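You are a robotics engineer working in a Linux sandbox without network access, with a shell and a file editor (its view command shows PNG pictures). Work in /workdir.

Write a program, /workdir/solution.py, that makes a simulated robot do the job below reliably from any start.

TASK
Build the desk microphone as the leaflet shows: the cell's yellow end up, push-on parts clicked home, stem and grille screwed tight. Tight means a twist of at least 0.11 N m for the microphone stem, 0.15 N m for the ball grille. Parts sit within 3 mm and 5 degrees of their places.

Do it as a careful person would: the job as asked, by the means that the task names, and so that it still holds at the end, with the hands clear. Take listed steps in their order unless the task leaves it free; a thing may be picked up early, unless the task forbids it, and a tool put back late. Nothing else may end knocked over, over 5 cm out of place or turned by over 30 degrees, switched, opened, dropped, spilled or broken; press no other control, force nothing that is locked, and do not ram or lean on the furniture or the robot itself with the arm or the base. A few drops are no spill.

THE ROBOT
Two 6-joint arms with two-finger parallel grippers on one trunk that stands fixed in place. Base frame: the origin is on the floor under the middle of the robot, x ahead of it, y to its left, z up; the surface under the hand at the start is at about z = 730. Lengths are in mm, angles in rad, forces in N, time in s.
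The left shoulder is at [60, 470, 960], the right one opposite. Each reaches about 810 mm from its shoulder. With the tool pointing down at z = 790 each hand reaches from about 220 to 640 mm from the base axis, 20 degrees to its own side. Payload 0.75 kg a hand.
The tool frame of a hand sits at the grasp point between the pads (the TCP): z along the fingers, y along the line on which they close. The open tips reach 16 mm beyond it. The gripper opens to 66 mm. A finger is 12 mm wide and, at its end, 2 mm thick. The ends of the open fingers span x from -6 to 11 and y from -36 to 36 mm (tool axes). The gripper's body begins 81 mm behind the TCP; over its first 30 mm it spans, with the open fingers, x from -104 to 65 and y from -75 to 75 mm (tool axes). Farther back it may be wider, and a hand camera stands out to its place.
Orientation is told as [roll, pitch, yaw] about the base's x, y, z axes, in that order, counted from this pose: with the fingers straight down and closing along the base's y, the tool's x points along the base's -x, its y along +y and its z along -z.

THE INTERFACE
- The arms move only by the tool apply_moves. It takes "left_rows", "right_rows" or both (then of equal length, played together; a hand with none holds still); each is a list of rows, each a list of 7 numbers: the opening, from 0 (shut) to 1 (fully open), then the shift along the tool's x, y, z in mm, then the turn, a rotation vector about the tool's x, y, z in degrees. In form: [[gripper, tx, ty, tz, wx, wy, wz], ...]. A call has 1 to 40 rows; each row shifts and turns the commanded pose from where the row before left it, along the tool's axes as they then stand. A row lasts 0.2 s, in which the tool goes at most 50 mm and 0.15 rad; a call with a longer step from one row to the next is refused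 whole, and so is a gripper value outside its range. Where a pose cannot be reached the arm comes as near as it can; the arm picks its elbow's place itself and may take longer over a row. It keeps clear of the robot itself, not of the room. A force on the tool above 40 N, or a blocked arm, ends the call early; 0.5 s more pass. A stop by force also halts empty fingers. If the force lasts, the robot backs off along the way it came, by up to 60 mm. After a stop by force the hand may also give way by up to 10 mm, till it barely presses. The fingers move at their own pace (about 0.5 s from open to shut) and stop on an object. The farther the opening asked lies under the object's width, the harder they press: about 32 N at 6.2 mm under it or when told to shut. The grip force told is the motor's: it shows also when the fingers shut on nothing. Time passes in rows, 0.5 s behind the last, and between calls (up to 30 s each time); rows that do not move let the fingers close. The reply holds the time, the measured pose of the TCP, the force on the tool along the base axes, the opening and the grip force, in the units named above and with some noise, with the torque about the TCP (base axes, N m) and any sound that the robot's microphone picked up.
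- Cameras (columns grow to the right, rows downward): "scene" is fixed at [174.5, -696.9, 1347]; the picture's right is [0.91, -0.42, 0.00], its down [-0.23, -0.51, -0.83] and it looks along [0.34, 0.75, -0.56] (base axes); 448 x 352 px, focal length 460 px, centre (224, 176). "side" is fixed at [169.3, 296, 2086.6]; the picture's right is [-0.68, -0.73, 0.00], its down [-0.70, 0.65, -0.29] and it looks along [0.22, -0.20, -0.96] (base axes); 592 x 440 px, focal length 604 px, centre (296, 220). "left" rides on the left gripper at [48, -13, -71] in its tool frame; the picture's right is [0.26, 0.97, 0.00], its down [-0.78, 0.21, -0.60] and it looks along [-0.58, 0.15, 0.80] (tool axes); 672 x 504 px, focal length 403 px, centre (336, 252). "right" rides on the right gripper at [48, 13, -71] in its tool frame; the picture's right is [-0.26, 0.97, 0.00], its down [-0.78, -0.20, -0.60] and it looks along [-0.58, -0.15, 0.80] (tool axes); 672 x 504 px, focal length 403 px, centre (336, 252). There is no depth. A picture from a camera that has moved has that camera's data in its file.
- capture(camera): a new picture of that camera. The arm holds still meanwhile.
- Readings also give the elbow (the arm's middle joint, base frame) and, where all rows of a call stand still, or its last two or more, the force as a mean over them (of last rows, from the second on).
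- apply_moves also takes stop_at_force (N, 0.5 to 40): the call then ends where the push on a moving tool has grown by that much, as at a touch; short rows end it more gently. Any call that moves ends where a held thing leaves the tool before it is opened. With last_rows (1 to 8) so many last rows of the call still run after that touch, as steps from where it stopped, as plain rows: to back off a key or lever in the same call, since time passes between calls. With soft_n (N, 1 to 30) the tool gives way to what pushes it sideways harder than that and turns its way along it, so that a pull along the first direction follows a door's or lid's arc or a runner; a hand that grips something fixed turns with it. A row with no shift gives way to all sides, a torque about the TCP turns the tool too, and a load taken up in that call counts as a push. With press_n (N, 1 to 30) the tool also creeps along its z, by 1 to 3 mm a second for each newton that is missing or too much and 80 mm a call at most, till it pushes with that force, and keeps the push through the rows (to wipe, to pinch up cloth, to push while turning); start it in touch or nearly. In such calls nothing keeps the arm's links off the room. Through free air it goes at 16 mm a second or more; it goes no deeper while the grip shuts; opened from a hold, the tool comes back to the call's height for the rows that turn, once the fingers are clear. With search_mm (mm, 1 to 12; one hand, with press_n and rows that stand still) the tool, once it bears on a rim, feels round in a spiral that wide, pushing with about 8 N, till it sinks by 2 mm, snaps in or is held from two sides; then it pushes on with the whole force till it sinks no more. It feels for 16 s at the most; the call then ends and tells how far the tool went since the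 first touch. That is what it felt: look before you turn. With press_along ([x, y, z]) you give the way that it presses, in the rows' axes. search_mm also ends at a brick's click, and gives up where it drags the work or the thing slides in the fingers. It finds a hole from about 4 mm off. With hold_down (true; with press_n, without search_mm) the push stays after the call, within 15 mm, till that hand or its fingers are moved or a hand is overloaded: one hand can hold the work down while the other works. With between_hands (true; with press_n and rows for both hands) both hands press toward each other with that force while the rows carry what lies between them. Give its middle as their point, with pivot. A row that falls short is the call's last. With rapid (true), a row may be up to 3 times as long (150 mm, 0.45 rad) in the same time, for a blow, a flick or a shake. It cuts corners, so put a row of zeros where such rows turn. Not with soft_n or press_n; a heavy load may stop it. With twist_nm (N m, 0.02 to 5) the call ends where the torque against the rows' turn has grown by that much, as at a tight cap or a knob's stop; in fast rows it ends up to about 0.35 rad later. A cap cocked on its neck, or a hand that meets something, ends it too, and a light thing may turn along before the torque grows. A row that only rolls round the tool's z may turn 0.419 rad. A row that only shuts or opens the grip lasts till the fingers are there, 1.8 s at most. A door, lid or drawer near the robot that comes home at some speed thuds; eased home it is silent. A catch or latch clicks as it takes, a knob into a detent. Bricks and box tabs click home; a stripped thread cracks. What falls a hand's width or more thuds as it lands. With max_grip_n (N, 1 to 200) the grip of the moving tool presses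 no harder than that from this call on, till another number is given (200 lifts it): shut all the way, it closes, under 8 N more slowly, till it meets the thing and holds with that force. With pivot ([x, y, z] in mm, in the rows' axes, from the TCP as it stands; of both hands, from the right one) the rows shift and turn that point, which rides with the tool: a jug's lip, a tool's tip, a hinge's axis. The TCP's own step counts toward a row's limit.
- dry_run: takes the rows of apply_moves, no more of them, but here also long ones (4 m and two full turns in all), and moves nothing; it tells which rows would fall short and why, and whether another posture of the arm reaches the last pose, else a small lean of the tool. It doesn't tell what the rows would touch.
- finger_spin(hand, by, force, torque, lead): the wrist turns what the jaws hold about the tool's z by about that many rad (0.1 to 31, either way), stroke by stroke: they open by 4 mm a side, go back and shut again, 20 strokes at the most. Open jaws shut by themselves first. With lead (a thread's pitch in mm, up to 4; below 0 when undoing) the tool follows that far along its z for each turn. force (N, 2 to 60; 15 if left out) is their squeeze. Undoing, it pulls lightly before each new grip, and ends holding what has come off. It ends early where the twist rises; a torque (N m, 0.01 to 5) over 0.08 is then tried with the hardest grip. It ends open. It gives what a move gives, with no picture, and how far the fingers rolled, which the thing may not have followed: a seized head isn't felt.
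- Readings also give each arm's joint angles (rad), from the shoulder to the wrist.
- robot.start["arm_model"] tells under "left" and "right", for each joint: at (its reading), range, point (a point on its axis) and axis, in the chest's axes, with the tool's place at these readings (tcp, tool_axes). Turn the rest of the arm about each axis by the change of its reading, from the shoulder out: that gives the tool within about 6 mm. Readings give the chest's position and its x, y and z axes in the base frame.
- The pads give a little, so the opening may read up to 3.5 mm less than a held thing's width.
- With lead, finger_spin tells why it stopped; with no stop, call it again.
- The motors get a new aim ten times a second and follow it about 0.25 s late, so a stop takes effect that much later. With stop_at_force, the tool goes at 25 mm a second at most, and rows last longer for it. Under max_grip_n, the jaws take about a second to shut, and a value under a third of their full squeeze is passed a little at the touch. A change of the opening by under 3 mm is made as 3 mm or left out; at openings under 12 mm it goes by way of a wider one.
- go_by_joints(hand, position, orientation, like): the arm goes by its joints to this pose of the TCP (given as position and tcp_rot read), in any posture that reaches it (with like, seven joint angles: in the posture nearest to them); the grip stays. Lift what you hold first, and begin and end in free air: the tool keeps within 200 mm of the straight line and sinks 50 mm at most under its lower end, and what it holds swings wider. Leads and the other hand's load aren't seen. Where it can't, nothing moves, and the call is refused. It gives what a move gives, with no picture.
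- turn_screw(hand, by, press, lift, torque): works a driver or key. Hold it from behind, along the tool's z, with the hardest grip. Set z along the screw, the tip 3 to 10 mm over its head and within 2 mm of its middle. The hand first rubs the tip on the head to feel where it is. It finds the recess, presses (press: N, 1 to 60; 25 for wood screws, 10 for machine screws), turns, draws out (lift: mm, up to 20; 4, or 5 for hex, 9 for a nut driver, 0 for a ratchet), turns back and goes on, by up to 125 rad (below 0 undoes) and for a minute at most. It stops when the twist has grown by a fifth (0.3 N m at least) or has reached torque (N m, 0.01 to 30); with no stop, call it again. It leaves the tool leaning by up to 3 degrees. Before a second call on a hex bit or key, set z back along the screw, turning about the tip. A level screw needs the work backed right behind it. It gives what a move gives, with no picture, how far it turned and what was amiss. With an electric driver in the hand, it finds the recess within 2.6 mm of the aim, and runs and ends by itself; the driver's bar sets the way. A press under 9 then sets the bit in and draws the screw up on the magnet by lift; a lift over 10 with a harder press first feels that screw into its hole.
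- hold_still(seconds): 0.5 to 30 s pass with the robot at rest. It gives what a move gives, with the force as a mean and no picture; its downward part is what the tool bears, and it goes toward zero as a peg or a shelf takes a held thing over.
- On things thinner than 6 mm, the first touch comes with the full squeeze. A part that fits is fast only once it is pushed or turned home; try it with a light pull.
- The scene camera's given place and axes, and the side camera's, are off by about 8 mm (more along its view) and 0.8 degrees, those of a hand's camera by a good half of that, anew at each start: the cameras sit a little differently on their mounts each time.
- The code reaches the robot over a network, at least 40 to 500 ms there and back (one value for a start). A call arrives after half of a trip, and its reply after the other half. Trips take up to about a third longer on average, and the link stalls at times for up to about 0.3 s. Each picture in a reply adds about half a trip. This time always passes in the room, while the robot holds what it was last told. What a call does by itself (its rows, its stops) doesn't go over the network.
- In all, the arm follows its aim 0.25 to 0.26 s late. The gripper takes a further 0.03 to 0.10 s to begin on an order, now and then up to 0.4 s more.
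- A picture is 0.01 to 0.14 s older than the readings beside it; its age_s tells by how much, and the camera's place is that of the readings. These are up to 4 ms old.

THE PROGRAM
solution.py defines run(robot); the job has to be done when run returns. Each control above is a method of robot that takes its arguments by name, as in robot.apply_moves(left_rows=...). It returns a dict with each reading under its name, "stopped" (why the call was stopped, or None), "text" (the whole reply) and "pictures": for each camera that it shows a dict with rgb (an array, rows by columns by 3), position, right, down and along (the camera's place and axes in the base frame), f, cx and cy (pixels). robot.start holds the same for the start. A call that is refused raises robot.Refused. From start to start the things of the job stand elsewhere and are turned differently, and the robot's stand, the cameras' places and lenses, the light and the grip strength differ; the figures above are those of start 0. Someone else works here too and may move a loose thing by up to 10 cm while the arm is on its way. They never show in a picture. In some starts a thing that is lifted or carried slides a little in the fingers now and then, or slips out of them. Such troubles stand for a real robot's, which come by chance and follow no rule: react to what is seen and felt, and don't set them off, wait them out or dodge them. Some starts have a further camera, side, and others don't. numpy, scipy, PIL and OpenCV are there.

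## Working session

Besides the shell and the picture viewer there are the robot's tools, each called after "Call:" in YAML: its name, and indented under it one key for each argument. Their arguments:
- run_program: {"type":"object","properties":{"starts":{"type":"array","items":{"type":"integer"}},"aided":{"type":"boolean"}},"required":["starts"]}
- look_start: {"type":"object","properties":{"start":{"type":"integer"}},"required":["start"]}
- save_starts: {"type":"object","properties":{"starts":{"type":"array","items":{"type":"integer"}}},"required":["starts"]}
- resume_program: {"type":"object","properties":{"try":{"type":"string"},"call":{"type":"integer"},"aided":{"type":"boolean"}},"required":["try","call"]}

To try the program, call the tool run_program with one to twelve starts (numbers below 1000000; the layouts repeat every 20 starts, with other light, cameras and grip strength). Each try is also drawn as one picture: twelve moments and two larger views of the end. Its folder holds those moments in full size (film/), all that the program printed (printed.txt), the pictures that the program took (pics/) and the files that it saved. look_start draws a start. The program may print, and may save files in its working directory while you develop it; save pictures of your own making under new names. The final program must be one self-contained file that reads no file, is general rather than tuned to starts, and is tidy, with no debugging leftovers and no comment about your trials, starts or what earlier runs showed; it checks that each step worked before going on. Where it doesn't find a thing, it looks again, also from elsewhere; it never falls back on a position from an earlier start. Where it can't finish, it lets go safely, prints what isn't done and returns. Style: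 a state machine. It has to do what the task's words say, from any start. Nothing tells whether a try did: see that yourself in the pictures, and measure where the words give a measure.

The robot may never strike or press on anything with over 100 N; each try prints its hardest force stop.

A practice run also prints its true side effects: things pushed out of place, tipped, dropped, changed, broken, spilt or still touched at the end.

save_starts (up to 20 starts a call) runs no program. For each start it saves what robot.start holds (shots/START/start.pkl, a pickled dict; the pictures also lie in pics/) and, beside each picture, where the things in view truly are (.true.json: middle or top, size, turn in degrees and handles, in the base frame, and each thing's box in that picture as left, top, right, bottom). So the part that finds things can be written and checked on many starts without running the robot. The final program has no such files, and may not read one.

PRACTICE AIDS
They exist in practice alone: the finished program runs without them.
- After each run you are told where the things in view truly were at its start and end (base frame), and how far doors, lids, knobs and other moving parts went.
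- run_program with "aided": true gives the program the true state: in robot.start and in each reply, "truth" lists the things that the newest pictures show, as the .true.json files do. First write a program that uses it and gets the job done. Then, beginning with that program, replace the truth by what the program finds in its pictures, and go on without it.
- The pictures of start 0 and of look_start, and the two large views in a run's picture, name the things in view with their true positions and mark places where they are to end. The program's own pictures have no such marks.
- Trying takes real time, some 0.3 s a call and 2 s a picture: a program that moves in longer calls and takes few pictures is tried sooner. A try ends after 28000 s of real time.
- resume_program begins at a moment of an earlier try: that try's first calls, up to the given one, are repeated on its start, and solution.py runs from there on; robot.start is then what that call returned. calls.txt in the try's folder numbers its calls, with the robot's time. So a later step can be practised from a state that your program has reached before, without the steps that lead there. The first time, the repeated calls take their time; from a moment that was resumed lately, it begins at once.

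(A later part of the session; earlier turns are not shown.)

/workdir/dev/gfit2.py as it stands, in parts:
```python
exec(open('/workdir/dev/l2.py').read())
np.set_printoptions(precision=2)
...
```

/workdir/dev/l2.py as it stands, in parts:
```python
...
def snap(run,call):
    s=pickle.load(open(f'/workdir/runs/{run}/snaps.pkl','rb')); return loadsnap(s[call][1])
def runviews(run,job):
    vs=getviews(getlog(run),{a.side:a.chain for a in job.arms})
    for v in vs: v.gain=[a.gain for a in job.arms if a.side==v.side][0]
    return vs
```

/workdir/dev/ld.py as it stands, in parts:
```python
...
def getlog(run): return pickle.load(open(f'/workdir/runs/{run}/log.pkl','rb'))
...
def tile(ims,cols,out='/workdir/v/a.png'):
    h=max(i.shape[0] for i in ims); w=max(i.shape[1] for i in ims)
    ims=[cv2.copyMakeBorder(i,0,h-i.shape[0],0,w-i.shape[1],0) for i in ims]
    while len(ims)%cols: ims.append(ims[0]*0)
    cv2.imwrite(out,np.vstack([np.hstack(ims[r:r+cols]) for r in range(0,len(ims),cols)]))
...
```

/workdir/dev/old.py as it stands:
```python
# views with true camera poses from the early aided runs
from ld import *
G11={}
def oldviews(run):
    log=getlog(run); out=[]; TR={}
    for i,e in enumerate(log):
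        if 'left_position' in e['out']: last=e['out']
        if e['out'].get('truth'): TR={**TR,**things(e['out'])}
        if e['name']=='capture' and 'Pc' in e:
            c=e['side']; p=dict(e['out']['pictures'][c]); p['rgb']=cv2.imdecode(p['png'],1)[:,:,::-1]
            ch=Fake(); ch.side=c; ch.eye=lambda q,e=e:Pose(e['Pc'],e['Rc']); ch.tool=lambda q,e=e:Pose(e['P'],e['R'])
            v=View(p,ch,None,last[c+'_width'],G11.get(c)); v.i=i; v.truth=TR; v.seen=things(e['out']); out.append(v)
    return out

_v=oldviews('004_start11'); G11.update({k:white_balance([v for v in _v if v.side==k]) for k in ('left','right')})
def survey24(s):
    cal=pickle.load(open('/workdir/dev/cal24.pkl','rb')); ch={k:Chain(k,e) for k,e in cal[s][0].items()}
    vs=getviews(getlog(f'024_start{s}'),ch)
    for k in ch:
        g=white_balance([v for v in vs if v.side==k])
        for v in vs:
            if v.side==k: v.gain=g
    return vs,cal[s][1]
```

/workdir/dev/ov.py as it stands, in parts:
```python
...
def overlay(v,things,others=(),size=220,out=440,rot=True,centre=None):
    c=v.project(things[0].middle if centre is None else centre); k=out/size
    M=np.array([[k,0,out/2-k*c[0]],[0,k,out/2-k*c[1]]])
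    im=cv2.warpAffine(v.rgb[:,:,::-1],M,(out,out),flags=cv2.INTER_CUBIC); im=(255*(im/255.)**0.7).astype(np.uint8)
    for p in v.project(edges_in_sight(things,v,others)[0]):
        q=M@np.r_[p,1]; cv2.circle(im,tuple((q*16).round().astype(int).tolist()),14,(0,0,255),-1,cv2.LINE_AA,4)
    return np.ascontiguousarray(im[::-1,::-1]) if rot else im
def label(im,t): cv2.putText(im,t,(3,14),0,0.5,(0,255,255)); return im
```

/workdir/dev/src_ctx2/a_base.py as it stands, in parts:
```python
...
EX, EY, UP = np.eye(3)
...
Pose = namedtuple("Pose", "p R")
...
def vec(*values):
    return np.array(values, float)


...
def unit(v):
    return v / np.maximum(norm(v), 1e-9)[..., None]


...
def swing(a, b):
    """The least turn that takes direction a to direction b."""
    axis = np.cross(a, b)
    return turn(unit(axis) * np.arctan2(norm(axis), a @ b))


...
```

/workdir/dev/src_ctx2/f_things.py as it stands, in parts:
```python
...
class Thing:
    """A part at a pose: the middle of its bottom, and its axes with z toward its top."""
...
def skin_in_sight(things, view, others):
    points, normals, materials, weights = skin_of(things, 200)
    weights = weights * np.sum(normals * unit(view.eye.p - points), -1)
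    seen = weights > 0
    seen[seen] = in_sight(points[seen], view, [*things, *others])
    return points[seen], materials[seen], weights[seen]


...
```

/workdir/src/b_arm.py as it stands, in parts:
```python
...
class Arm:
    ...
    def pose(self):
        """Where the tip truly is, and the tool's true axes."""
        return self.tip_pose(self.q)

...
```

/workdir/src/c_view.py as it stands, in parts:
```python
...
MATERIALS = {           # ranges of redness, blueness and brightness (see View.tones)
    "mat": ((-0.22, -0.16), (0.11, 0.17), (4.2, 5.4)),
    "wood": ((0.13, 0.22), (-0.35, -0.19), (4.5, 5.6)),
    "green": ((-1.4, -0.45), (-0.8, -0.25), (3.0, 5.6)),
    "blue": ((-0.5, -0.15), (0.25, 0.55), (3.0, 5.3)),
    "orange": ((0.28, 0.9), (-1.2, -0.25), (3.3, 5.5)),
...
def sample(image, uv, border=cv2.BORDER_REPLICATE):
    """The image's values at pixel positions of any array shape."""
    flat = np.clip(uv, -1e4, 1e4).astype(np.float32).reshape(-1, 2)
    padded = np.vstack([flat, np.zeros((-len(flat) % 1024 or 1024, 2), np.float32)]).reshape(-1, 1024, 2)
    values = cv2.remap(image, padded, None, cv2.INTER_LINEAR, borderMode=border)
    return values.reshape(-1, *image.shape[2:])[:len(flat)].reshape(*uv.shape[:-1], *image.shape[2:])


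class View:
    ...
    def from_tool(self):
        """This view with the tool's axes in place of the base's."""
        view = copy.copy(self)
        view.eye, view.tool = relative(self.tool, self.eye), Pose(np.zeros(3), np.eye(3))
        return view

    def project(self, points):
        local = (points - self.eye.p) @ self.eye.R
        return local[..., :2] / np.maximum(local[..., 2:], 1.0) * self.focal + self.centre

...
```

```bash
cd /workdir; cat src/k_job.py; cat dev/l2.py dev/trace.py dev/mk.sh dev/sum.sh
```

```text
# ----------------------------------------------------------- state machine

# Poses of the left TCP (x, y, z, and roll, pitch, yaw in degrees); the right hand mirrors them.
CALIBRATION_POSES = ((380, 320, 1060, -25, -50, -15), (280, 270, 880, -25, -30, -20), (400, 80, 880, -5, -35, -55),
                     (400, 60, 1040, -35, 5, -25), (360, 220, 960, 40, 0, -75), (270, 220, 870, 20, -30, -45),
                     (270, 180, 980, 15, -50, -55), (400, 50, 1040, -10, -50, 20))
SURVEY_POSES = ((310, 60, 1030, 0, 20, 0), (350, 230, 1060, 0, 20, -80), (320, 180, 1050, 0, 20, -20),
                (320, 390, 1040, 0, 20, -10), (300, 500, 1030, 0, 20, -20))
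POSE_CHANGES = ((0, 0, 0, 0, 0, 0), (10, 35, 15, -5, 0, -5), (-35, 0, 5, 0, 0, 20), (-30, 30, -10, 5, -5, -15))
SEARCH_ORDER = ("barrel", "grille", "stem", "ring", "cap", "cell", "capsule", "knob")
TWIST_READING = {"stem": 0.24, "grille": 0.29}          # N m: the twist asked for, the wrist's friction and a margin
FIRM_PUSH, GRIPPED_PUSH, LEADING_PUSH = 30, 14, 4
MOST_TROUBLES = 9


class Job:
    """Each state is a method that returns the next state, or None when there is no more to do."""

    def __init__(self, robot):
        self.link = Link(robot)
        self.arms = [Arm(self.link, side) for side in ("left", "right")]
        self.world = self.hands = self.arm = self.name = self.place = self.trouble = None
        self.views, self.done, self.kinds = [], [], ()
        self.troubles, self.visits = Counter(), Counter()
        self.turned, self.tight, self.clicks_due = 0.0, False, 0

    def run(self, state):
        while state:
            try:
                self.visits[state.__name__, self.name] += 1
                if self.visits[state.__name__, self.name] > 2 * MOST_TROUBLES:
                    return self.give_up(f"the {self.name} takes too many tries")
                state = state()
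            except Trouble as trouble:
                self.troubles[len(self.done)] += 1
                if self.troubles[len(self.done)] > MOST_TROUBLES:
                    return self.give_up(trouble)
                state = self.recover if self.world else self.calibrate

    def use(self, arm):
        """Gives the work to one arm, and takes the other out of its way."""
        self.hands.park(self.world.partner(arm))
        self.arm = arm
        return arm

    def calibrate(self):
        """Looks at the leaflet and the mat from set postures, high over everything."""
        for arm in self.arms:
            arm.set_opening(FULL_OPENING)
            arm.sweep([left_or_mirrored(arm, *PARK)])
        views = {"leaflet": [], "mat": []}
        for arm in self.arms:
            for subject, poses in (("leaflet", CALIBRATION_POSES), ("mat", SURVEY_POSES)):
                for pose in poses:
                    arm.sweep([left_or_mirrored(arm, *pose)])
                    views[subject].append(arm.look())
            arm.sweep([left_or_mirrored(arm, *PARK)])
        chains, leaflet = calibrate(views["leaflet"])
        self.views, everything = views["mat"], views["mat"] + views["leaflet"]
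        for arm in self.arms:
            own = [view for view in everything if view.side == arm.side]
            arm.chain, arm.gain = chains[arm.side], white_balance(own)
            for view in own:
                view.gain = arm.gain
                view.place(arm.chain)
        self.world = World(self.arms, Board(everything, leaflet))
        self.hands = Hands(self.world)
        return self.identify

    def survey(self):
        """Looks over the whole mat again, each time from other places."""
        change = POSE_CHANGES[sum(self.troubles.values()) % len(POSE_CHANGES)]
        self.views = []
        for arm in self.arms:
            self.use(arm).set_opening(FULL_OPENING)
            for pose in SURVEY_POSES:
                q = left_or_mirrored(arm, *np.add(pose, change))
                if within_limits(q, 0.05) and self.world.space(arm).clearance(q) > 25:
                    self.hands.travel(arm, q)
                    self.views.append(arm.look())
        return self.identify

    def identify(self):
        """Finds the base and all loose parts in the newest views of the mat."""
        world, views, before = self.world, self.views, dict(self.world.things)
        self.views = []
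        self.hands.find_base(views)
        if before and norm(world.things["base"].middle - before["base"].middle) > 20:
            world.berth = None
        for name in SEARCH_ORDER:
            if name not in world.fitted:
                known = before.get(name)
                thing = search(name, views, world.board, world.besides(), known, rigour=1.5 if known else 1) or known
                if thing:
                    world.things[name] = thing
        missing = [name for name in PARTS if name not in world.things]
        if missing and sum(self.troubles.values()) < 2:
            raise Trouble(f"the {missing[0]} was not found")
        return self.choose

    def choose(self):
        """Decides what comes next: clearing the base's way, drawing it up, or the next part."""
        world = self.world
        if "stem" in world.fitted:
            world.berth = world.stud
        elif world.berth is None:
            world.choose_berth()
        if norm((world.berth - world.stud)[:2]) > 22:
            self.name, self.kinds = world.blocker(), ("stand", "lay")
            return self.fetch if self.name else self.drag
        if len(self.done) == len(PARTS):
            return self.finish
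        self.name, self.kinds = list(PARTS)[len(self.done)], ("seat", "stand", "lay")
        if self.name not in world.things:
            raise Trouble(f"the {self.name} was not found")
        return self.check if self.name in world.fitted else self.fetch

    def drag(self):
        """Draws the base to its berth by the stud."""
        world, hands, base = self.world, self.hands, self.world.things["base"]
        lane = np.linspace(world.stud, at_height(world.berth, world.stud[2]), 3) + 4 * UP
        grasp = world.reach(lane, vec(3, 0, FINGER_END), 30, self.arms, without=world.fitted)
        arm = self.use(grasp.arm)
        arm.set_opening(FULL_OPENING)
        hands.find_assembly(hands.inspect(arm, world.stud, grasp.R), "base")
        start, goal = world.stud + 4 * UP, at_height(world.berth, world.stud[2] + 4)
        arm.use_tip(grasp.tip)
        arm.set_opening(grasp.opening)
        hands.come_down(arm, start, grasp.R, 35, 1.5)
        hands.shut_on(arm, "stud", 9, 10)
        way = unit(goal - start)
        for _ in range(25):
            here = arm.pose.p
            if (goal - here) @ way < 4:
                break
            error = start + way * min((here - start) @ way + 30, norm(goal - start)) - here
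            arm.glide(arm.goal.p + error * (1, 1, 0.5) * min(1, 30 / norm(error)), pace=6)
        world.shift_assembly(arm.pose.p - start)
        hands.let_go(arm, world.stud[2] + 20)
        arm.set_opening(FULL_OPENING)
        views = hands.inspect(arm, base.middle, grasp.R, EMPTY_SIGHT + vec(-15, 0, 50))
        turn_to_match(world.assembly, views, world.stud)
        hands.find_assembly(views, "base")
        return self.choose

    def fetch(self):
        """Looks at the part from close by and picks it up."""
        world, hands, name = self.world, self.hands, self.name
        guess = world.things[name]
        grasp = world.plan(guess, self.kinds)
        if grasp is None:
            del world.things[name]
            raise Trouble(f"there is no way to take the {name}")
        arm = self.use(grasp.arm)
        arm.set_opening(FULL_OPENING)
        views, rigour = hands.inspect(arm, guess.middle, grasp.R), 0.55 if self.troubles[len(self.done)] else 1
        thing = search(name, views, world.board, world.besides(name), guess, 70, rigour)
        if thing is None:
            del world.things[name]
            raise Trouble(f"the {name} is not where it was seen")
        world.things[name], axis = thing, thing.pose.R[:, 2]
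        if norm(thing.middle - guess.middle) > 10 or axis @ guess.pose.R[:, 2] < 0.97:
            return self.choose
        grip = (grasp.point - guess.pose.p) @ guess.pose.R[:, 2]
        yaw = bearing(axis) - bearing(guess.pose.R[:, 2]) if abs(axis[2]) < 0.5 else 0
        hands.take(arm, thing, grasp._replace(point=thing.point(grip), R=rot_z(yaw) @ grasp.R))
        held = Thing(name, relative(arm.chain.tool(arm.q), world.things.pop(name).pose))
        point, axis = held.point(grip), held.pose.R[:, 2]
        held.move(point, np.r_[-point[1] * EY, rotvec(swing(axis, unit(axis * (1, 0, 1))))])
        arm.held = held
        hands.watch_held(arm, [arm.look()], 1.2)
        arm.glide(arm.goal.p + 40 * UP)
        return self.carry

    def carry(self):
        """Decides where the held part goes."""
        arm = self.arm
        if not arm.holds():
            raise Trouble(f"the {self.name} has left the hand")
        pads = vec(3, 0, FINGER_END - PARTS[self.name].bite)
        arm.use_tip(arm.held.point((pads - arm.held.pose.p) @ arm.held.pose.R[:, 2]))
        self.place = self.world.destination(arm, arm.held, arm.tip, self.kinds)
        if self.place.kind is None:
            raise Trouble(f"there is no place for the {self.name}")
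        return self.offer if self.place.kind == "seat" else self.set_down

    def set_down(self):
        """Stands or lays the held part on a free spot, to be taken from there in a better way."""
        world, hands, arm, (_, kind, point, R) = self.world, self.hands, self.arm, self.place
        wanted = R @ arm.held.pose.R[:, 2]
        hands.travel(arm, arm.joints(point + 40 * UP, R))
        with contextlib.suppress(Trouble):
            hands.watch_held(arm, [arm.look()], 0.4)
        R = swing(R @ arm.held.pose.R[:, 2], wanted) @ R
        depth = -np.min((skin_of([arm.held], 400)[0] - arm.tip) @ R[2])
        point = at_height(point, BOARD_Z + depth)
        hands.hover(arm, point + 37 * UP, R)
        arm.lower(point + 7 * UP, 4.0)
        arm.push(point - 8 * UP, 4)
        thing = Thing(self.name, placed(arm.chain.tool(arm.q), arm.held.pose))
        resting = UP if kind == "stand" else unit(at_height(wanted, 0))
        thing.move(thing.middle, np.r_[0, 0, 0, rotvec(swing(thing.pose.R[:, 2], resting))])
        world.things[self.name] = thing
        hands.let_go(arm, prism_corners(thing)[:, 2].max())
        return self.choose

    def offer(self):
        """Leads the held part onto its place, and pushes it as far home as the grip allows."""
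        world, hands, arm, name, part = self.world, self.hands, self.arm, self.name, PARTS[self.name]
        sight = vec(8, 32, max(arm.held.pose.p[2], FINGER_END) + 45)
        views = hands.inspect(arm, world.seat(name, part.meets).p, self.place.R, sight)
        hands.watch_held(arm, views, 0.4)
        hands.find_assembly(views, part.carrier)
        mouth, axis = world.seat(name, part.meets).p, world.things[part.carrier].pose.R[:, 2]
        R, grip = swing(self.place.R @ arm.held.pose.R[:, 2], axis) @ self.place.R, arm.tip
        arm.use_tip(arm.held.pose.p)
        hands.hover(arm, mouth + 26 * UP, R)
        arm.lower(mouth + 2 * axis)
        self.turned, self.tight, clicks = 0.0, False, self.link.clicks
        if arm.push(world.seat(name, part.rests).p, LEADING_PUSH, axis, wiggles=4) > 0.4 * (part.meets - part.rests):
            arm.relax()
            arm.glide(at_height(arm.goal.p, mouth[2] + 25))
            return self.carry
        if part.fixing == "click" and self.link.clicks == clicks or name == "ring":
            most = FIRM_PUSH if name == "barrel" else LEADING_PUSH if name == "ring" else GRIPPED_PUSH
            arm.push(world.seat(name, part.home - 4).p, most, axis)
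        self.clicks_due = max(self.clicks_due, clicks) + (part.fixing == "click")
        arm.use_tip(grip)
        arm.held = None
        world.mount(name)
        if name == "stem":
            return self.screw
        hands.let_go(arm, world.things[name].point(SHAPES[name].height)[2] + part.rests - part.home)
        return self.screw if part.fixing == "screw" else self.check

    def press(self):
        """Clicks the part, and what is under it, home with the finger ends: on its top, or on its shoulder."""
        world, hands, arm, name = self.world, self.hands, self.arm, self.name
        shoulder = {"barrel": 61, "ring": 11}.get(name)
        point = world.things[name].point(shoulder or SHAPES[name].height)
        grasp = world.reach([point], vec(3, 0, FINGER_END), 40 if shoulder else 0, [arm])
        arm.use_tip(grasp.tip)
        arm.set_opening(grasp.opening)
        hands.come_down(arm, point + 4 * UP, grasp.R, 55 if shoulder else 24)
        arm.set_opening(0)
        clicks = self.link.clicks
        arm.push(point - 7 * UP, FIRM_PUSH)
        if self.link.clicks == clicks and self.visits["press", name] > 1:
            self.clicks_due = clicks
        hands.let_go(arm, world.things[name].point(SHAPES[name].height)[2])
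        return self.check

    def screw(self):
        """Screws the part tight.  The other hand keeps the barrel from turning with the grille."""
        world, hands, name, part = self.world, self.hands, self.name, PARTS[self.name]
        thing, arm = world.things[name], self.arm
        holder = world.partner(world.builder) if part.carrier == "barrel" else None
        if holder:
            hands.hold_barrel(self.use(holder))
        if holder or arm.opening > 0:
            arm = self.arm = world.builder if holder else self.use(world.builder)
            grasp = world.reach([thing.point(part.grips[0])], vec(0.5, 0, FINGER_END - part.bite),
                                2 * thing.shape.radius + FINGER_ROOM, [arm], [0])
            arm.set_opening(FULL_OPENING)
            views = hands.inspect(arm, thing.point(part.grips[0]), grasp.R)
            align([thing], views, np.eye(3, 6) * 4, world.besides(name))
            hands.take(arm, thing, grasp._replace(point=thing.point(part.grips[0])))
        for angle in hands.turn_tight(arm, thing, self.turned, TWIST_READING[name]):
            self.turned += angle
        self.tight = True
        arm.set_opening(arm.width + FINGER_ROOM)
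        hands.let_go(arm, thing.point(thing.shape.height)[2])
        if holder:
            hands.leave_barrel(holder)
        return self.check

    def straighten(self):
        """Takes the leaning barrel by its top, its ring or its grille, and swings it upright about its foot."""
        world, hands, arm = self.world, self.hands, self.use(self.arm)
        thing = world.things[{"cell": "barrel", "capsule": "ring"}.get(self.name, self.name)]
        part, foot = PARTS[thing.name], world.things["barrel"].point(2)
        grasp = world.reach([thing.point(part.grips[0])], vec(3, 0, FINGER_END - part.bite),
                            2 * thing.shape.radius + FINGER_ROOM, [arm])
        hands.take(arm, thing, grasp)
        (p, R), closing = arm.pose, grasp.R[:, 1]
        upright = swing(unit(grasp.point + closing * ((p - grasp.point) @ closing) - foot), UP)
        arm.goal = Pose(arm.goal.p, upright @ R)
        for _ in range(4):
            arm.advance(foot + upright @ (p - foot) - UP)
        hands.let_go(arm, world.things[self.name].point(SHAPES[self.name].height)[2])
        return self.check

    def check(self):
        """Looks whether the part is at its place, and sends it back to be pressed or screwed if need be."""
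        world, hands, name, part = self.world, self.hands, self.name, PARTS[self.name]
        top = world.things[name].point(SHAPES[name].height)
        arm = self.use(self.arm)
        grasp = world.reach([top + 40 * UP], vec(3, 0, FINGER_END), FULL_OPENING, [arm])
        arm.set_opening(FULL_OPENING)
        views = hands.inspect(arm, top - 12 * UP, grasp.R)
        hands.find_assembly(views, "base" if name in ("cap", "knob") else "barrel" if part.carrier == "barrel" else name)
        thing = Thing(name, world.things[name].pose)
        match = align([thing], views, np.diag([1.0, 1.0, 4.0, 0, 0, 0])[:3], world.besides(name))
        offset = thing.pose.p - world.things[name].pose.p
        if merit(match) < 0.7 * LEAST_MERIT[name] or norm(offset[:2]) > 3:
            world.unmount(name)
            self.clicks_due -= part.fixing == "click"
            raise Trouble(f"the {name} is not at its place")
        if part.fixing == "screw" and not self.tight:
            return self.screw
        if name == "grille":
            hands.find_lean()
        if world.lean > (0.9 if name == "grille" else 3) and self.visits["straighten", name] < 6:
            return self.straighten
        if part.fixing != "screw" and offset[2] > 2.5 or self.link.clicks < self.clicks_due and name != "stem":
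            return self.press
        self.done.append(name)
        return self.choose

    def recover(self):
        """Frees both hands; a part that is still held is put down, and then all is looked at anew."""
        for arm in self.arms:
            if not arm.holds():
                arm.held = None
                arm.set_opening(arm.width + FINGER_ROOM)
            arm.relax()
            if self.world.space(arm).clearance(arm.q) < 20:
                level = arm.pose.R[2, 2] > -0.25 and not arm.held
                arm.glide(arm.goal.p + (-65 * arm.goal.R[:, 2] if level else 60 * UP))
        if self.arm and self.arm.held:
            self.kinds = ("stand", "lay")
            return self.carry
        return self.survey

    def finish(self):
        for arm in self.arms:
            self.hands.park(arm)
        print("The microphone is built.")

    def give_up(self, reason):
        """Puts down what is held, takes the hands away and tells what is left to do."""
        with contextlib.suppress(Trouble):
            if self.arm and self.arm.holds():
                self.kinds = ("stand", "lay")
                self.carry()
                self.set_down()
        for arm in self.arms:
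            with contextlib.suppress(Trouble):
                if arm.holds():
                    arm.lower(at_height(arm.pose.p, TABLE_Z))
            with contextlib.suppress(Trouble):
                arm.relax()
                arm.held = None
                arm.set_opening(FULL_OPENING)
                arm.glide(arm.goal.p + 60 * UP)
            with contextlib.suppress(Trouble):
                if self.hands:
                    self.hands.park(arm)
        print(f"Stopped because {reason}. Not done: {', '.join(name for name in PARTS if name not in self.done)}.")


def run(robot):
    job = Job(robot)
    job.run(job.calibrate)
import os; os.environ["OMP_NUM_THREADS"]="1"; os.environ["OPENBLAS_NUM_THREADS"]="1"
exec(open('/workdir/dev/ld.py').read()); exec(open('/workdir/dev/trace.py').read().split("class DBG")[0])
exec(open('/workdir/dev/ov.py').read().replace('from old import *',''))
def snap(run,call):
    s=pickle.load(open(f'/workdir/runs/{run}/snaps.pkl','rb')); return loadsnap(s[call][1])
def runviews(run,job):
    vs=getviews(getlog(run),{a.side:a.chain for a in job.arms})
    for v in vs: v.gain=[a.gain for a in job.arms if a.side==v.side][0]
    return vs


import pickle, time, traceback, io, os
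np.set_printoptions(suppress=True,linewidth=220,precision=1)
_G=globals()
class _P(pickle.Pickler):
    def persistent_id(s,o):
        if isinstance(o,type) and _G.get(o.__name__) is o: return ('g',o.__name__)
        if isinstance(o,Shape): return ('s',[k for k,v in SHAPES.items() if v is o][0])
        if type(o).__name__=='Log': return ('r',)
class _U(pickle.Unpickler):
    def persistent_load(s,i): return _G[i[1]] if i[0]=='g' else SHAPES[i[1]] if i[0]=='s' else s.robot
def loadsnap(blob,robot=None):
    u=_U(io.BytesIO(blob)); u.robot=robot; return u.load()
class DBG: f=None; r=None; job=None; snaps={}; depth=0
def dbg(*a):
    if DBG.f: print(f'{DBG.r.n():4d}','  '*DBG.depth+' '.join(str(x) for x in a),file=DBG.f,flush=True)
def _tr(n):
    t=TR.get(n); return '' if not t else f"true {np.array(t['centre'])} tilt {t.get('tilt')} yaw {t.get('yaw')}"
def _th(t): return 'None' if t is None else f"{t.name} {t.middle} ax {np.array2string(t.pose.R[:,2],precision=3)}"
def _wrap(owner,name,show,before=None):
    f=owner[name] if isinstance(owner,dict) else getattr(owner,name)
    @functools.wraps(f)
    def g(*a,**k):
        t=time.process_time(); b=before(*a,**k) if before else None
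        o=f(*a,**k); s=show(o,b,*a,**k); t=time.process_time()-t
        if s: dbg(s,f'({t:.1f}s)' if t>2 else '')
        return o
    if isinstance(owner,dict): owner[name]=g
    else: setattr(owner,name,g)
def _state(name):
    f=getattr(Job,name)
    @functools.wraps(f)
    def g(job):
        if not job.views:
            rd=job.link.readings; job.link.readings={k:v for k,v in rd.items() if k not in('pictures','truth')}
            b=io.BytesIO(); _P(b).dump(job); job.link.readings=rd; DBG.snaps.setdefault(DBG.r.n(),(name,b.getvalue()))
        DBG.depth=0; dbg('==',name,job.name or '',f"t={job.link.readings['clock']:.0f}"); DBG.depth=1
        if STOP and STOP(name,job): return None
        try: return f(job)
        except Trouble as e:
            dbg('!! TROUBLE',e,'@',' < '.join(f'{x.name}' for x in traceback.extract_tb(e.__traceback__)[::-1] if x.name!='g')); raise
    setattr(Job,name,g)
STOP=None; RESUME=None
def _F(a): return f"F{a.reading('ft_force')} w{a.width}"
def _mm(m): return f'e{m.edges:.2f} c{m.colour:.2f} n{m.count} m{merit(m):.2f}'
def install():
    for n in 'calibrate survey identify choose drag fetch carry set_down offer press screw straighten check recover finish'.split():
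        if hasattr(Job,n): _state(n)
    _wrap(Arm,'lower',lambda o,b,a,p,*r,**k:f'lower {a.side[0]} to {p} miss {a.pose.p-p} n{DBG.r.n()-b} trim {a.trim*1e3} {_F(a)}',lambda *a,**k:DBG.r.n())
    _wrap(Arm,'push',lambda o,b,a,p,m,*r,**k:f'push {a.side[0]} {m}N miss {a.pose.p-p} n{DBG.r.n()-b} clicks {a.link.clicks} {_F(a)}',lambda *a,**k:DBG.r.n())
    _wrap(Arm,'roll',lambda o,b,a,an,*r,**k:f"roll {an:.2f} Tz {a.reading('wrist_torque')[2]:.2f} lag {a.chain.sign*(a.aim-a.q)[5]*1e3:.0f} at {a.pose.p} {_F(a)} clicks {a.link.clicks}")
    _wrap(Hands,'shut_on',lambda o,b,h,a,n,*r,**k:f"shut {a.side[0]} {n} at {a.pose.p} {_F(a)} grip {a.reading('grasp_force')}")
    _wrap(_G,'search',lambda o,b,n,*r,**k:f'search {_th(o) if o else n+" NONE"} {_mm(DBG.ms.get(id(o))) if o else max([merit(m) for m in DBG.ms.values()],default=0)} {_tr(n)}',lambda *a,**k:(setattr(DBG,'quiet',1),setattr(DBG,'ms',{})))
    def al(o,b,things,views,fr,*r,**k):
        DBG.ms[id(things[0])]=o; DBG.keep.append(things[0]); DBG.keep=DBG.keep[-30:]
        if any(x.name=='search' for x in traceback.extract_stack(limit=8)): return
        t=things[0]; hand=not views[0].tool.p.any(); d=''
        if hand and t.name in TR and DBG.job.arm: d=f"true {(np.array(TR[t.name]['centre'])-DBG.job.arm.chain.tool(views[-1].q).p)@DBG.job.arm.chain.tool(views[-1].q).R}"
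        return f"align{'(hand)' if hand else ''} x{len(things)} {_th(t)} moved {t.middle-b} {_mm(o)} {d if hand else _tr(t.name)}"
    DBG.ms={}; DBG.keep=[]
    _wrap(_G,'align',al,lambda things,*a,**k:things[0].middle)
    _wrap(World,'choose_berth',lambda o,b,w:f'berth {w.berth} from {w.stud}')
    def pl(o,b,w,t,kinds=None):
        if w is DBG.job.world: return f'plan {t.name} '+(f'{o.arm.side} cost {o.cost:.1f} lean {np.degrees(np.arccos(min(1,-o.R[2,2]))):.0f} open {o.opening:.0f} q {np.array2string(o.arm.chain.joints(o.point-o.R@o.tip,o.R),precision=2)}' if o else 'NONE')
    _wrap(World,'plan',pl)
    _wrap(World,'destination',lambda o,b,w,a,h,t,k,*r:None if r else f'dest {o.kind} {o.point} cost {o.cost:.1f} slant {slant(h):.0f}')
    _wrap(Space,'route',lambda o,b,*a:f'route {len(o)} stops' if len(o)>3 else None)
    _wrap(Link,'call',lambda o,b,l,c,**k:(f"{c} STOPPED {o['stopped']}" if o.get('stopped') else f"heard {o['heard']}" if o.get('heard') and o['heard']!='snap' else f"SHORT {o['text'][:200]}" if 'short' in o.get('text','') else None))
def run(robot):
    r=Log(robot); DBG.r=r; DBG.f=open('dbg.txt','w'); DBG.snaps={}; r.base=0; r.n=lambda: len(r.log)-1+r.base
    install()
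    try:
        if RESUME:
            snaps=pickle.load(open(f'/workdir/runs/{RESUME[0]}/snaps.pkl','rb')); name,blob=snaps[RESUME[1]]; r.base=RESUME[1]
            DBG.snaps={k:v for k,v in snaps.items() if k<=RESUME[1]}
            job=DBG.job=loadsnap(blob,r); job.run(getattr(job,RESUME[2] if len(RESUME)>2 else name))
        else:
            job=DBG.job=Job(r); job.run(job.calibrate)
        if TR:
            for cam in ('left','scene'): r.capture(camera=cam)
            DBG.depth=0
            for n in ['base',*PARTS]: dbg('END',n,_tr(n))
    except Exception:
        dbg(traceback.format_exc()); raise
    finally:
        r.save(); pickle.dump(DBG.snaps,open('snaps.pkl','wb'))
#!/bin/bash
# usage: mk.sh [extra python line ...]
cd /workdir; cat src/*.py dev/wrap.py dev/trace.py > solution.py
for l in "$@"; do echo "$l" >> solution.py; done
python -m pyflakes solution.py 2>/dev/null | head; python -c "import ast;ast.parse(open('solution.py').read())"
#!/bin/bash
# usage: sum.sh RUNNUMBER : compact state list per start
for d in /workdir/runs/$1_start*; do echo "--- $(basename $d)"; python - "$d" <<'PY'
import sys,re
L=open(sys.argv[1]+'/dbg.txt').read().split('\n'); out=[]; last=None; ends={}
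for l in L:
    m=re.match(r'\s*(\d+) == (\w+) ?(\w*) t=(\d+)',l)
    if m:
        c,st,n,t=m.groups()
        if st in('choose','carry','identify','calibrate'): continue
        if n!=last and st not in ('finish',): out.append(f'| {n}@{c}:'); last=n
        out.append(dict(fetch='F',set_down='D',offer='O',check='C',press='P',screw='S',straighten='ST',recover='R',survey='SV',drag='drag').get(st,st+f' t={t} n={c}'))
    elif '!!' in l: out.append('['+l.split()[0]+' '+l.split('TROUBLE')[1].split('@')[0].strip()+']')
    elif 'heard' in l and 'thud' in l: out.append('{thud '+l.split()[0]+'}')
    elif 'Traceback' in l: out.append('CRASH')
    elif ' END ' in l:
        m=re.search(r'END (\w+) true \[([^\]]*)\] tilt (\d+)',l)
        if m: ends[m[1]]=([float(x) for x in m[2].split()],m[3])
print(' '.join(out))
if 'stem' in ends:
    s=ends['stem'][0]; Z=dict(cap=773,knob=774,stem=800,barrel=868,cell=893,ring=889,capsule=918,grille=922)
    print('   END',' '.join(f"{n}:z{ends[n][0][2]-Z[n]:+.0f}"+(f",xy{ends[n][0][0]-s[0]:+.0f}{ends[n][0][1]-s[1]:+.0f}" if n in('barrel','grille') else '')+(f",t{ends[n][1]}" if ends[n][1]!='0' else '') for n in Z if n in ends))
PY
done
```

```bash
cd /workdir; cat src/*.py > solution.py; python -c "import solution" && echo ok; cat dev/ov.py | head -60; cat dev/wrap.py
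```

```text
ok
from old import *
def tpose(t,name):
    c=np.array(t['centre'],float); h=dict(capsule=26.6,cell=50).get(name,SHAPES[name].height)
    if name=='base': return Pose(at_height(c,740),rot_z(np.radians(t['yaw']+90)))
    if t['tilt']>60: R=rot_z(np.radians(t['yaw']))@rot_y(np.pi/2)
    else: R=np.eye(3)
    return Pose(c-R[:,2]*h/2,R)
def overlay(v,things,others=(),size=220,out=440,rot=True,centre=None):
    c=v.project(things[0].middle if centre is None else centre); k=out/size
    M=np.array([[k,0,out/2-k*c[0]],[0,k,out/2-k*c[1]]])
    im=cv2.warpAffine(v.rgb[:,:,::-1],M,(out,out),flags=cv2.INTER_CUBIC); im=(255*(im/255.)**0.7).astype(np.uint8)
    for p in v.project(edges_in_sight(things,v,others)[0]):
        q=M@np.r_[p,1]; cv2.circle(im,tuple((q*16).round().astype(int).tolist()),14,(0,0,255),-1,cv2.LINE_AA,4)
    return np.ascontiguousarray(im[::-1,::-1]) if rot else im
def label(im,t): cv2.putText(im,t,(3,14),0,0.5,(0,255,255)); return im


import pickle, time
np.set_printoptions(suppress=True,linewidth=220,precision=2)
TR={}
def things(o):
    t=o['truth']; t=t['things'] if isinstance(t,dict) else t
    return {a['name'].split()[-1]:a for a in t}
class Log:
    def __init__(s,robot):
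        s.r=robot; s.log=[]; s.start=robot.start; s.Refused=robot.Refused; s.add('start',{},robot.start)
    def add(s,n,k,o):
        d={a:b for a,b in o.items() if a!='pictures'}
        d['pictures']={c:{**{a:b for a,b in p.items() if a!='rgb'},'png':cv2.imencode('.png',p['rgb'][:,:,::-1])[1]} for c,p in o.get('pictures',{}).items() if c in ('left','right')}
        s.log.append(dict(name=n,args=k,out=d))
        if o.get('truth'): TR.update(things(o))
    def __getattr__(s,n):
        f=getattr(s.r,n)
        def g(**k):
            o=f(**k); s.add(n,k,o)
            return o
        return g
    def save(s): pickle.dump(s.log,open('log.pkl','wb'))
```

Call:
run_program:
  starts: [100]

```text
start 100: the program ran to its end; ended at 1171 s after 878 calls; force stops 0; side effects: none; picture: runs/040_start100/film.png
truly, at the start (base frame, mm): microphone cell middle [504.0, -329.0, 765.0], turned 100.0 degrees; channel colour ring middle [367.0, -157.0, 745.0], turned 122.0 degrees; gain wheel knob middle [432.0, 282.0, 748.0], turned -44.0 degrees; talk button cap middle [339.0, 24.0, 748.0], turned -111.0 degrees; microphone stem middle [364.0, 361.0, 750.0], turned 39.0 degrees; microphone barrel middle [356.0, 130.0, 756.0], turned 9.0 degrees; ball grille middle [572.0, -218.0, 768.0], turned -109.0 degrees; microphone capsule middle [393.0, -57.0, 753.0], turned 159.0 degrees; microphone base middle [473.0, 50.0, 758.0], turned -90.0 degrees; microphone work board middle [528.0, 50.0, 750.0], turned -90.0 degrees; microphone leaflet middle [692.0, 50.0, 873.0], turned -90.0 degrees
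truly, at the end (base frame, mm): microphone cell middle [353.0, 68.0, 894.0], turned -143.0 degrees; channel colour ring middle [353.0, 68.0, 890.0], turned -119.0 degrees; gain wheel knob middle [300.0, 76.0, 774.0], turned 5.0 degrees; talk button cap middle [320.0, 24.0, 773.0], turned -156.0 degrees; microphone stem middle [353.0, 67.0, 800.0], turned 49.0 degrees; microphone barrel middle [353.0, 68.0, 868.0], turned -11.0 degrees; ball grille middle [352.0, 69.0, 923.0], turned -142.0 degrees; microphone capsule middle [352.0, 69.0, 919.0], turned -96.0 degrees
The microphone is built.
```

```bash
cd /workdir; dev/sum.sh 039 | grep -A1 start39 | cut -c1-900; grep -n "knob" runs/039_start39/dbg.txt | cut -c1-210 | head -60
```

```text
--- 039_start39
| cell@60: F D | @94: drag | cap@126: F O C | knob@172: F [177 the knob is not where it was seen] R SV F F [210 there is no way to take the knob] R SV F O D F D F F F F F F F F F F F F F
12:  60   search knob [370.5 342.6 742. ] ax [-0.062  0.998 -0.001] e0.56 c0.79 n110 m0.35 true [375. 342. 741.] tilt 90 yaw 2.0 (4.1s)
56: 172 == fetch knob t=246
57: 172   plan knob left cost 2.9 lean 40 open 38 q [-0.04  0.53  2.26  1.29  0.74 -2.65] 
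58: 177   search knob NONE 0.14040532990040297 true [375. 342. 741.] tilt 90 yaw 2.0 
59: 177   !! TROUBLE the knob is not where it was seen @ fetch
60: 177 == recover knob t=255
61: 181 == survey knob t=260
62: 204 == identify knob t=293
73: 204   search knob [370.7 342.8 740.8] ax [-0.013  1.    -0.003] e0.49 c0.73 n134 m0.29 true [375. 342. 741.] tilt 90 yaw 2.0 (3.8s)
74: 204 == choose knob t=293
75: 204 == fetch knob t=293
76: 204   plan knob left cost 3.0 lean 40 open 38 q [-0.04  0.55  2.24  1.24  0.76 -2.64] 
77: 210   search knob [387.2 271.3 750.7] ax [0. 0. 1.] e0.24 c0.72 n66 m0.12 true [375. 342. 741.] tilt 90 yaw 2.0 
78: 210 == choose knob t=331
79: 210 == fetch knob t=331
80: 210   plan knob NONE 
81: 210   !! TROUBLE there is no way to take the knob @ fetch
82: 210 == recover knob t=331
83: 214 == survey knob t=336
84: 237 == identify knob t=370
95: 237   search knob [370.3 342.8 741.5] ax [-0.024  1.     0.001] e0.55 c0.76 n139 m0.34 true [375. 342. 741.] tilt 90 yaw 2.0 (4.2s)
96: 237 == choose knob t=370
97: 237 == fetch knob t=370
98: 237   plan knob left cost 2.9 lean 40 open 38 q [-0.04  0.54  2.25  1.25  0.76 -2.64] 
99: 243   search knob [371.3 343.2 740.4] ax [-0.043  0.999 -0.002] e0.52 c0.32 n186 m0.14 true [375. 342. 741.] tilt 90 yaw 2.0 
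101: 253   shut l knob at [371.6 343.8 739.5] F[-1.8  0.9  3.3] w20.2 grip 32.8 
102: 254   align(hand) x1 knob [ 1.1  0.3 10.2] ax [ 0.767 -0.002 -0.641] moved [-0.9  0.3 -0.3] e0.57 c0.21 n120 m0.10 true [-0.7  3.6 11.2] 
103: 254   align(hand) x1 knob [1.2 0.3 9.9] ax [ 0.767 -0.002 -0.641] moved [-0.8  0.3 -0.5] e0.58 c0.21 n121 m0.10 true [-0.7  3.6 11.2] 
104: 255 == carry knob t=420
106: 255 == offer knob t=420
107: 259   align(hand) x1 knob [ 2.2  0.3 10.4] ax [ 0.799 -0.006 -0.601] moved [1.1 0.  0.2] e0.51 c0.99 n234 m0.44 true [ 1.3 -2.9  6.6] 
108: 259   align(hand) x1 knob [2.9 0.2 9.2] ax [ 0.799 -0.004 -0.601] moved [ 1.8 -0.1 -1. ] e0.56 c0.99 n236 m0.49 true [ 1.3 -2.9  6.6] 
112: 281 == carry knob t=463
114: 281 == set_down knob t=463
115: 283   align(hand) x1 knob [ 2.1  0.4 10.3] ax [ 0.802 -0.01  -0.597] moved [-0.1  0.1 -0.1] e0.49 c0.32 n119 m0.13 true [ 5.3 -3.5  7.9] 
116: 283   align(hand) x1 knob [3.  0.2 9.1] ax [ 0.794 -0.006 -0.608] moved [ 0.8 -0.1 -1.3] e0.62 c0.32 n118 m0.16 true [ 5.3 -3.5  7.9] 
119: 299 == choose knob t=483
120: 299 == fetch knob t=483
121: 299   plan knob left cost 12.3 lean 0 open 38 q [ 0.73  0.65  1.66  0.08  0.82 -0.85] 
122: 304   search knob [388.  165.3 751.5] ax [ 0.012 -1.     0.008] e0.60 c0.96 n163 m0.49 true [392. 164. 751.] tilt 90 yaw -179.0 
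124: 319   shut l knob at [386.9 164.8 751.5] F[ 1.2 -0.9  0.1] w20.2 grip 32.9 
125: 320   align(hand) x1 knob [ 3.7  0.  10.3] ax [-1.    -0.001 -0.012] moved [ 0.2  0.  -0.5] e0.62 c0.91 n108 m0.45 true [ 2.5  3.4 11.1] 
126: 320   align(hand) x1 knob [ 3.8 -0.  10.1] ax [-1.    -0.    -0.015] moved [ 0.3 -0.  -0.7] e0.64 c0.91 n108 m0.45 true [ 2.5  3.4 11.1] 
127: 321 == carry knob t=509
129: 321 == set_down knob t=509
130: 322   align(hand) x1 knob [ 3.8 -0.  10.2] ax [-1.    -0.003 -0.015] moved [ 0.  -0.  -0.1] e0.68 c0.98 n109 m0.52 true [ 2.   3.  11.4] 
131: 322   align(hand) x1 knob [ 3.8 -0.  10.1] ax [-1.    -0.001 -0.016] moved [ 0.  -0.  -0.2] e0.68 c0.98 n108 m0.52 true [ 2.   3.  11.4] 
134: 337 == choose knob t=523
135: 337 == fetch knob t=523
136: 337   plan knob left cost 2.2 lean 40 open 38 q [ 0.9   1.01  1.08 -0.32  1.61  2.57] 
137: 342   search knob [387.7 173.2 750.6] ax [0. 0. 1.] e0.32 c0.68 n201 m0.19 true [391. 168. 751.] tilt 90 yaw -180.0 
138: 342 == choose knob t=533
139: 342 == fetch knob t=533
140: 342   plan knob left cost 0.8 lean 0 open 38 q [ 0.71  0.63  1.68  0.08  0.81 -0.08] 
141: 347   search knob [387.9 169.5 751.6] ax [-0.002 -1.     0.011] e0.56 c0.98 n160 m0.46 true [391. 168. 751.] tilt 90 yaw -180.0 
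142: 347 == choose knob t=543
143: 347 == fetch knob t=543
144: 347   plan knob left cost 2.2 lean 40 open 38 q [ 0.9   1.01  1.09 -0.33  1.61  2.57] 
145: 352   search knob [387.6 173.6 750.5] ax [0. 0. 1.] e0.33 c0.67 n202 m0.19 true [391. 168. 751.] tilt 90 yaw -180.0 
146: 352 == choose knob t=553
```

```bash
cd /workdir; cat > /tmp/a.py <<'E'
exec(open('/workdir/dev/l2.py').read())
run='039_start39'; job=snap(run,172); vs=runviews(run,job)
ims=[]
for lo,hi,p,ax in ((173,177,(371,343,740.5),(-0.04,1,0)),(238,243,(371.3,343.2,740.4),(-0.04,1,0)),(338,342,(387.9,169.5,751.6),(0,-1,0)),(343,347,(387.9,169.5,751.6),(0,-1,0))):
    for v in vs:
        if lo<=v.i<=hi:
            R=swing(UP,unit(vec(*ax))); t=Thing('knob',Pose(vec(*p)-R[:,2]*8.5,R))
            ims.append(label(overlay(v,[t],size=140,out=300),str(v.i)))
            pts,m,w=skin_in_sight([t],v,[]); top=m==list(MATERIALS).index('steel')
            if top.any(): print(v.i,np.percentile(sample(v.tones,v.project(pts[top])),[10,50,90],axis=0).T.round(2).tolist())
tile(ims,4)
E
python /tmp/a.py
```

```text
175 [[0.17, 0.17, 0.17], [-0.28, -0.27, -0.26], [4.7, 4.87, 4.87]]
177 [[0.16, 0.16, 0.16], [-0.26, -0.25, -0.25], [4.84, 4.92, 4.93]]
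241 [[0.16, 0.17, 0.17], [-0.27, -0.27, -0.25], [4.79, 4.88, 4.89]]
243 [[0.16, 0.16, 0.16], [-0.25, -0.25, -0.23], [4.93, 4.99, 5.01]]
340 [[-0.19, -0.19, -0.18], [0.14, 0.15, 0.15], [4.55, 4.6, 4.62]]
342 [[-0.17, -0.17, -0.15], [0.13, 0.14, 0.14], [4.66, 4.72, 4.73]]
```

View /workdir/v/a.png

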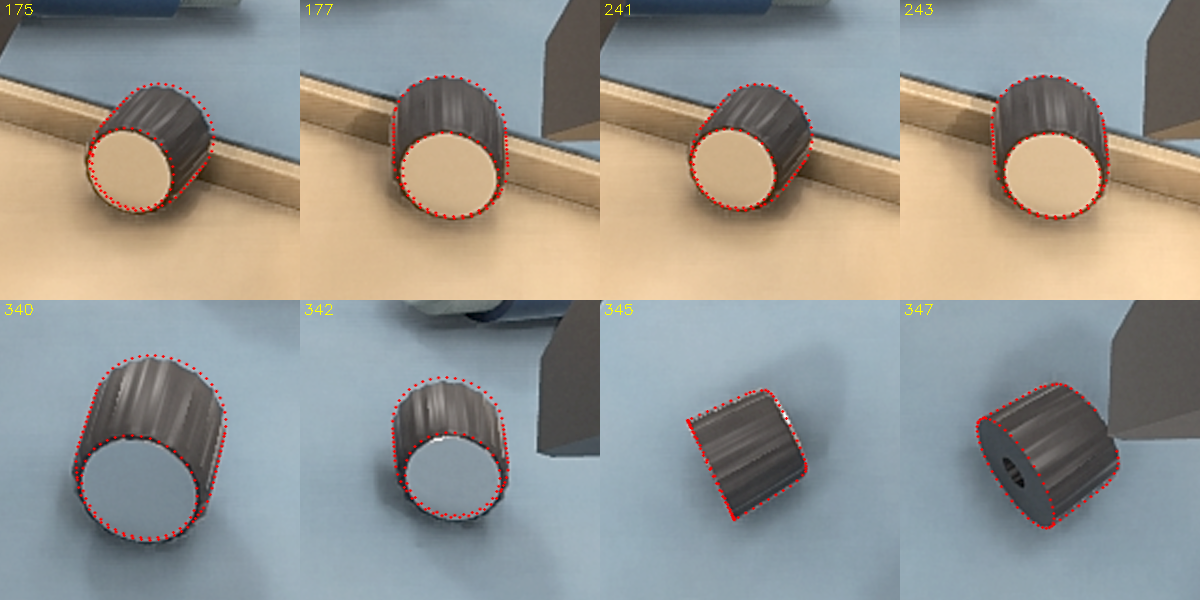

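```bash
cd /workdir; sed -n 100,119p runs/039_start39/dbg.txt | cut -c1-220; cat dev/path.py; python dev/path.py 039_start39 255 259 281 left tip | cut -c1-170
```

```text
 252   lower l to [371.3 343.7 740.4] miss [ 0.   0.4 -0.6] n7 trim [ 1.  -0.9  3.  19.2 -1.3 -3.4] F[-1.8  0.4  2.2] w37.6 
 253   shut l knob at [371.6 343.8 739.5] F[-1.8  0.9  3.3] w20.2 grip 32.8 
 254   align(hand) x1 knob [ 1.1  0.3 10.2] ax [ 0.767 -0.002 -0.641] moved [-0.9  0.3 -0.3] e0.57 c0.21 n120 m0.10 true [-0.7  3.6 11.2] 
 254   align(hand) x1 knob [1.2 0.3 9.9] ax [ 0.767 -0.002 -0.641] moved [-0.8  0.3 -0.5] e0.58 c0.21 n121 m0.10 true [-0.7  3.6 11.2] 
 255 == carry knob t=420
 255   dest seat [237.1  42.5 777.4] cost 1.2 slant 50 
 255 == offer knob t=420
 259   align(hand) x1 knob [ 2.2  0.3 10.4] ax [ 0.799 -0.006 -0.601] moved [1.1 0.  0.2] e0.51 c0.99 n234 m0.44 true [ 1.3 -2.9  6.6] 
 259   align(hand) x1 knob [2.9 0.2 9.2] ax [ 0.799 -0.004 -0.601] moved [ 1.8 -0.1 -1. ] e0.56 c0.99 n236 m0.49 true [ 1.3 -2.9  6.6] 
 259   align x2 base [272.6  31.9 752.9] ax [0. 0. 1.] moved [ 0.3  0.2 -0.2] e0.43 c0.98 n556 m0.40 true [275.  30. 758.] tilt 0 yaw -58.0 
 265   lower l to [237.3  42.7 778.2] miss [ 0.4 -0.3  0.4] n5 trim [ 0.8  1.8 -1.1 12.9  0.6 -4.8] F[-4.8  5.5  2.2] w19.9 
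 279   push l 4N miss [1.1 1.  7. ] n14 clicks 1 F[-2.3  1.8  9.1] w19.9 
 281 == carry knob t=463
 281   dest lay [388.  168.  752.9] cost 12.6 slant 53 
 281 == set_down knob t=463
 283   align(hand) x1 knob [ 2.1  0.4 10.3] ax [ 0.802 -0.01  -0.597] moved [-0.1  0.1 -0.1] e0.49 c0.32 n119 m0.13 true [ 5.3 -3.5  7.9] 
 283   align(hand) x1 knob [3.  0.2 9.1] ax [ 0.794 -0.006 -0.608] moved [ 0.8 -0.1 -1.3] e0.62 c0.32 n118 m0.16 true [ 5.3 -3.5  7.9] 
 291   lower l to [388.  168.  757.3] miss [-0.1  0.1  0.3] n8 trim [ 3.5 -1.6  1.7  3.9  7.2  4.5] F[-4.8  6.7  1.6] w19.9 
 296   push l 4N miss [ 0.2 -0.8  7.7] n5 clicks 1 F[-0.8  3.  15.1] w19.9 
 299 == choose knob t=483
exec(open('/workdir/dev/l2.py').read())
import sys
run,call,a,b,side=sys.argv[1],*map(int,sys.argv[2:5]),sys.argv[5]
job=snap(run,call); log=getlog(run); A=[x for x in job.arms if x.side==side][0]
np.set_printoptions(precision=1)
tip=A.tip if len(sys.argv)<7 else vec(*eval(sys.argv[6]))
print('stud',job.world.stud)
for i in range(a,b):
    o=log[i]['out']
    if 'left_position' not in o: print(i,log[i]['name']); continue
    A.link.readings=o; A.tip=tip
    print(i,log[i]['name'][:5],len(log[i]['args'].get(side+'_rows',[])),A.pose.p,'F',np.array(o[side+'_ft_force']),'w',o[side+'_width'],o.get('heard') or '')Traceback (most recent call last):
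  File "/workdir/dev/path.py", line 6, in <module>
    tip=A.tip if len(sys.argv)<7 else vec(*eval(sys.argv[6]))
                                           ~~~~^^^^^^^^^^^^^
  File "<string>", line 1, in <module>
NameError: name 'tip' is not defined. Did you mean: 'zip'?
```

```bash
cd /workdir; cat > /tmp/a.py <<'E'
exec(open('/workdir/dev/l2.py').read())
run='039_start39'; job=snap(run,255); vs=runviews(run,job); log=getlog(run)
A=job.arms[0]; held=A.held
ims=[]
for v in vs:
    if v.i in (254,257,259,283):
        ims.append(label(overlay(v.from_tool(),[held],size=200,out=400),str(v.i)))
tile(ims,4)
A.tip=held.pose.p
for i in range(260,282):
    o=log[i]['out']
    if 'left_position' not in o: continue
    A.link.readings=o
    print(i,len(log[i]['args'].get('left_rows',[])),A.pose.p,A.pose.R@held.pose.R[:,2]*100,'F',np.array(o['left_ft_force']),o['left_width'],o.get('heard') or '')
E
python /tmp/a.py
```

```text
260 7 [239.6  43.6 802.5] [ 3.8  1.4 99.9] F [-2.   1.3  1.9] 19.9 
261 1 [238.5  44.7 794.7] [ 4.5  0.6 99.9] F [-3.5  4.6  2.2] 19.9 
262 1 [238.4  43.9 786.2] [ 4.6  1.7 99.9] F [-4.7  4.3  2.6] 19.9 
263 1 [238.6  43.  783.7] [ 4.5  2.  99.9] F [-3.6  3.2  1.9] 19.9 
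264 1 [237.2  43.2 781. ] [ 5.5  1.8 99.8] F [-4.9  4.4  2.1] 19.9 
265 1 [238.1  42.4 777.9] [ 5.5  1.9 99.8] F [-4.8  5.5  2.2] 19.9 
266 1 [238.2  42.4 776.5] [ 5.5  1.8 99.8] F [-4.2  4.5  2.3] 19.9 
267 1 [237.8  42.6 775.5] [ 5.7  1.8 99.8] F [-4.7  4.8  2.7] 19.9 
268 1 [238.5  42.6 774. ] [ 5.   1.8 99.9] F [-4.3  3.1  7.6] 19.9 
269 1 [238.5  41.6 774.1] [ 5.2  2.9 99.8] F [-2.3  1.6  2. ] 19.9 
270 1 [238.5  41.5 774.1] [ 5.   2.9 99.8] F [-2.5  0.4  7.1] 19.9 
271 1 [238.5  41.6 774. ] [ 4.1  2.7 99.9] F [ 1.6 -5.3  9.4] 19.9 
272 21 [238.5  42.6 773.9] [ 3.3  3.2 99.9] F [ 0.6 -2.  11.2] 19.9 
273 1 [238.5  42.6 773.9] [ 3.3  3.1 99.9] F [ 2.2 -2.  11.6] 19.9 
274 21 [238.5  43.1 773.9] [ 3.4  2.8 99.9] F [-0.9 -0.2 10.2] 19.9 
275 1 [238.5  43.1 773.8] [ 3.4  2.5 99.9] F [-1.1 -0.5  9.6] 19.9 
276 21 [238.6  43.4 773.9] [ 3.5  2.5 99.9] F [-2.7  1.9  9.8] 19.9 
277 1 [238.6  43.4 774. ] [ 3.6  2.4 99.9] F [-2.7  2.3 10.9] 19.9 
278 21 [238.7  43.8 774. ] [ 3.7  2.9 99.9] F [-1.4  1.1  8.9] 19.9 
279 1 [238.8  43.8 774. ] [ 3.8  2.5 99.9] F [-2.3  1.8  9.1] 19.9 
280 2 [238.9  43.9 774.1] [ 3.8  2.4 99.9] F [-1.2  0.7 -0.2] 19.9 
281 2 [240.5  42.3 801.6] [ 3.5  3.  99.9] F [ 4.6 -4.6 -3.5] 19.9 
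```

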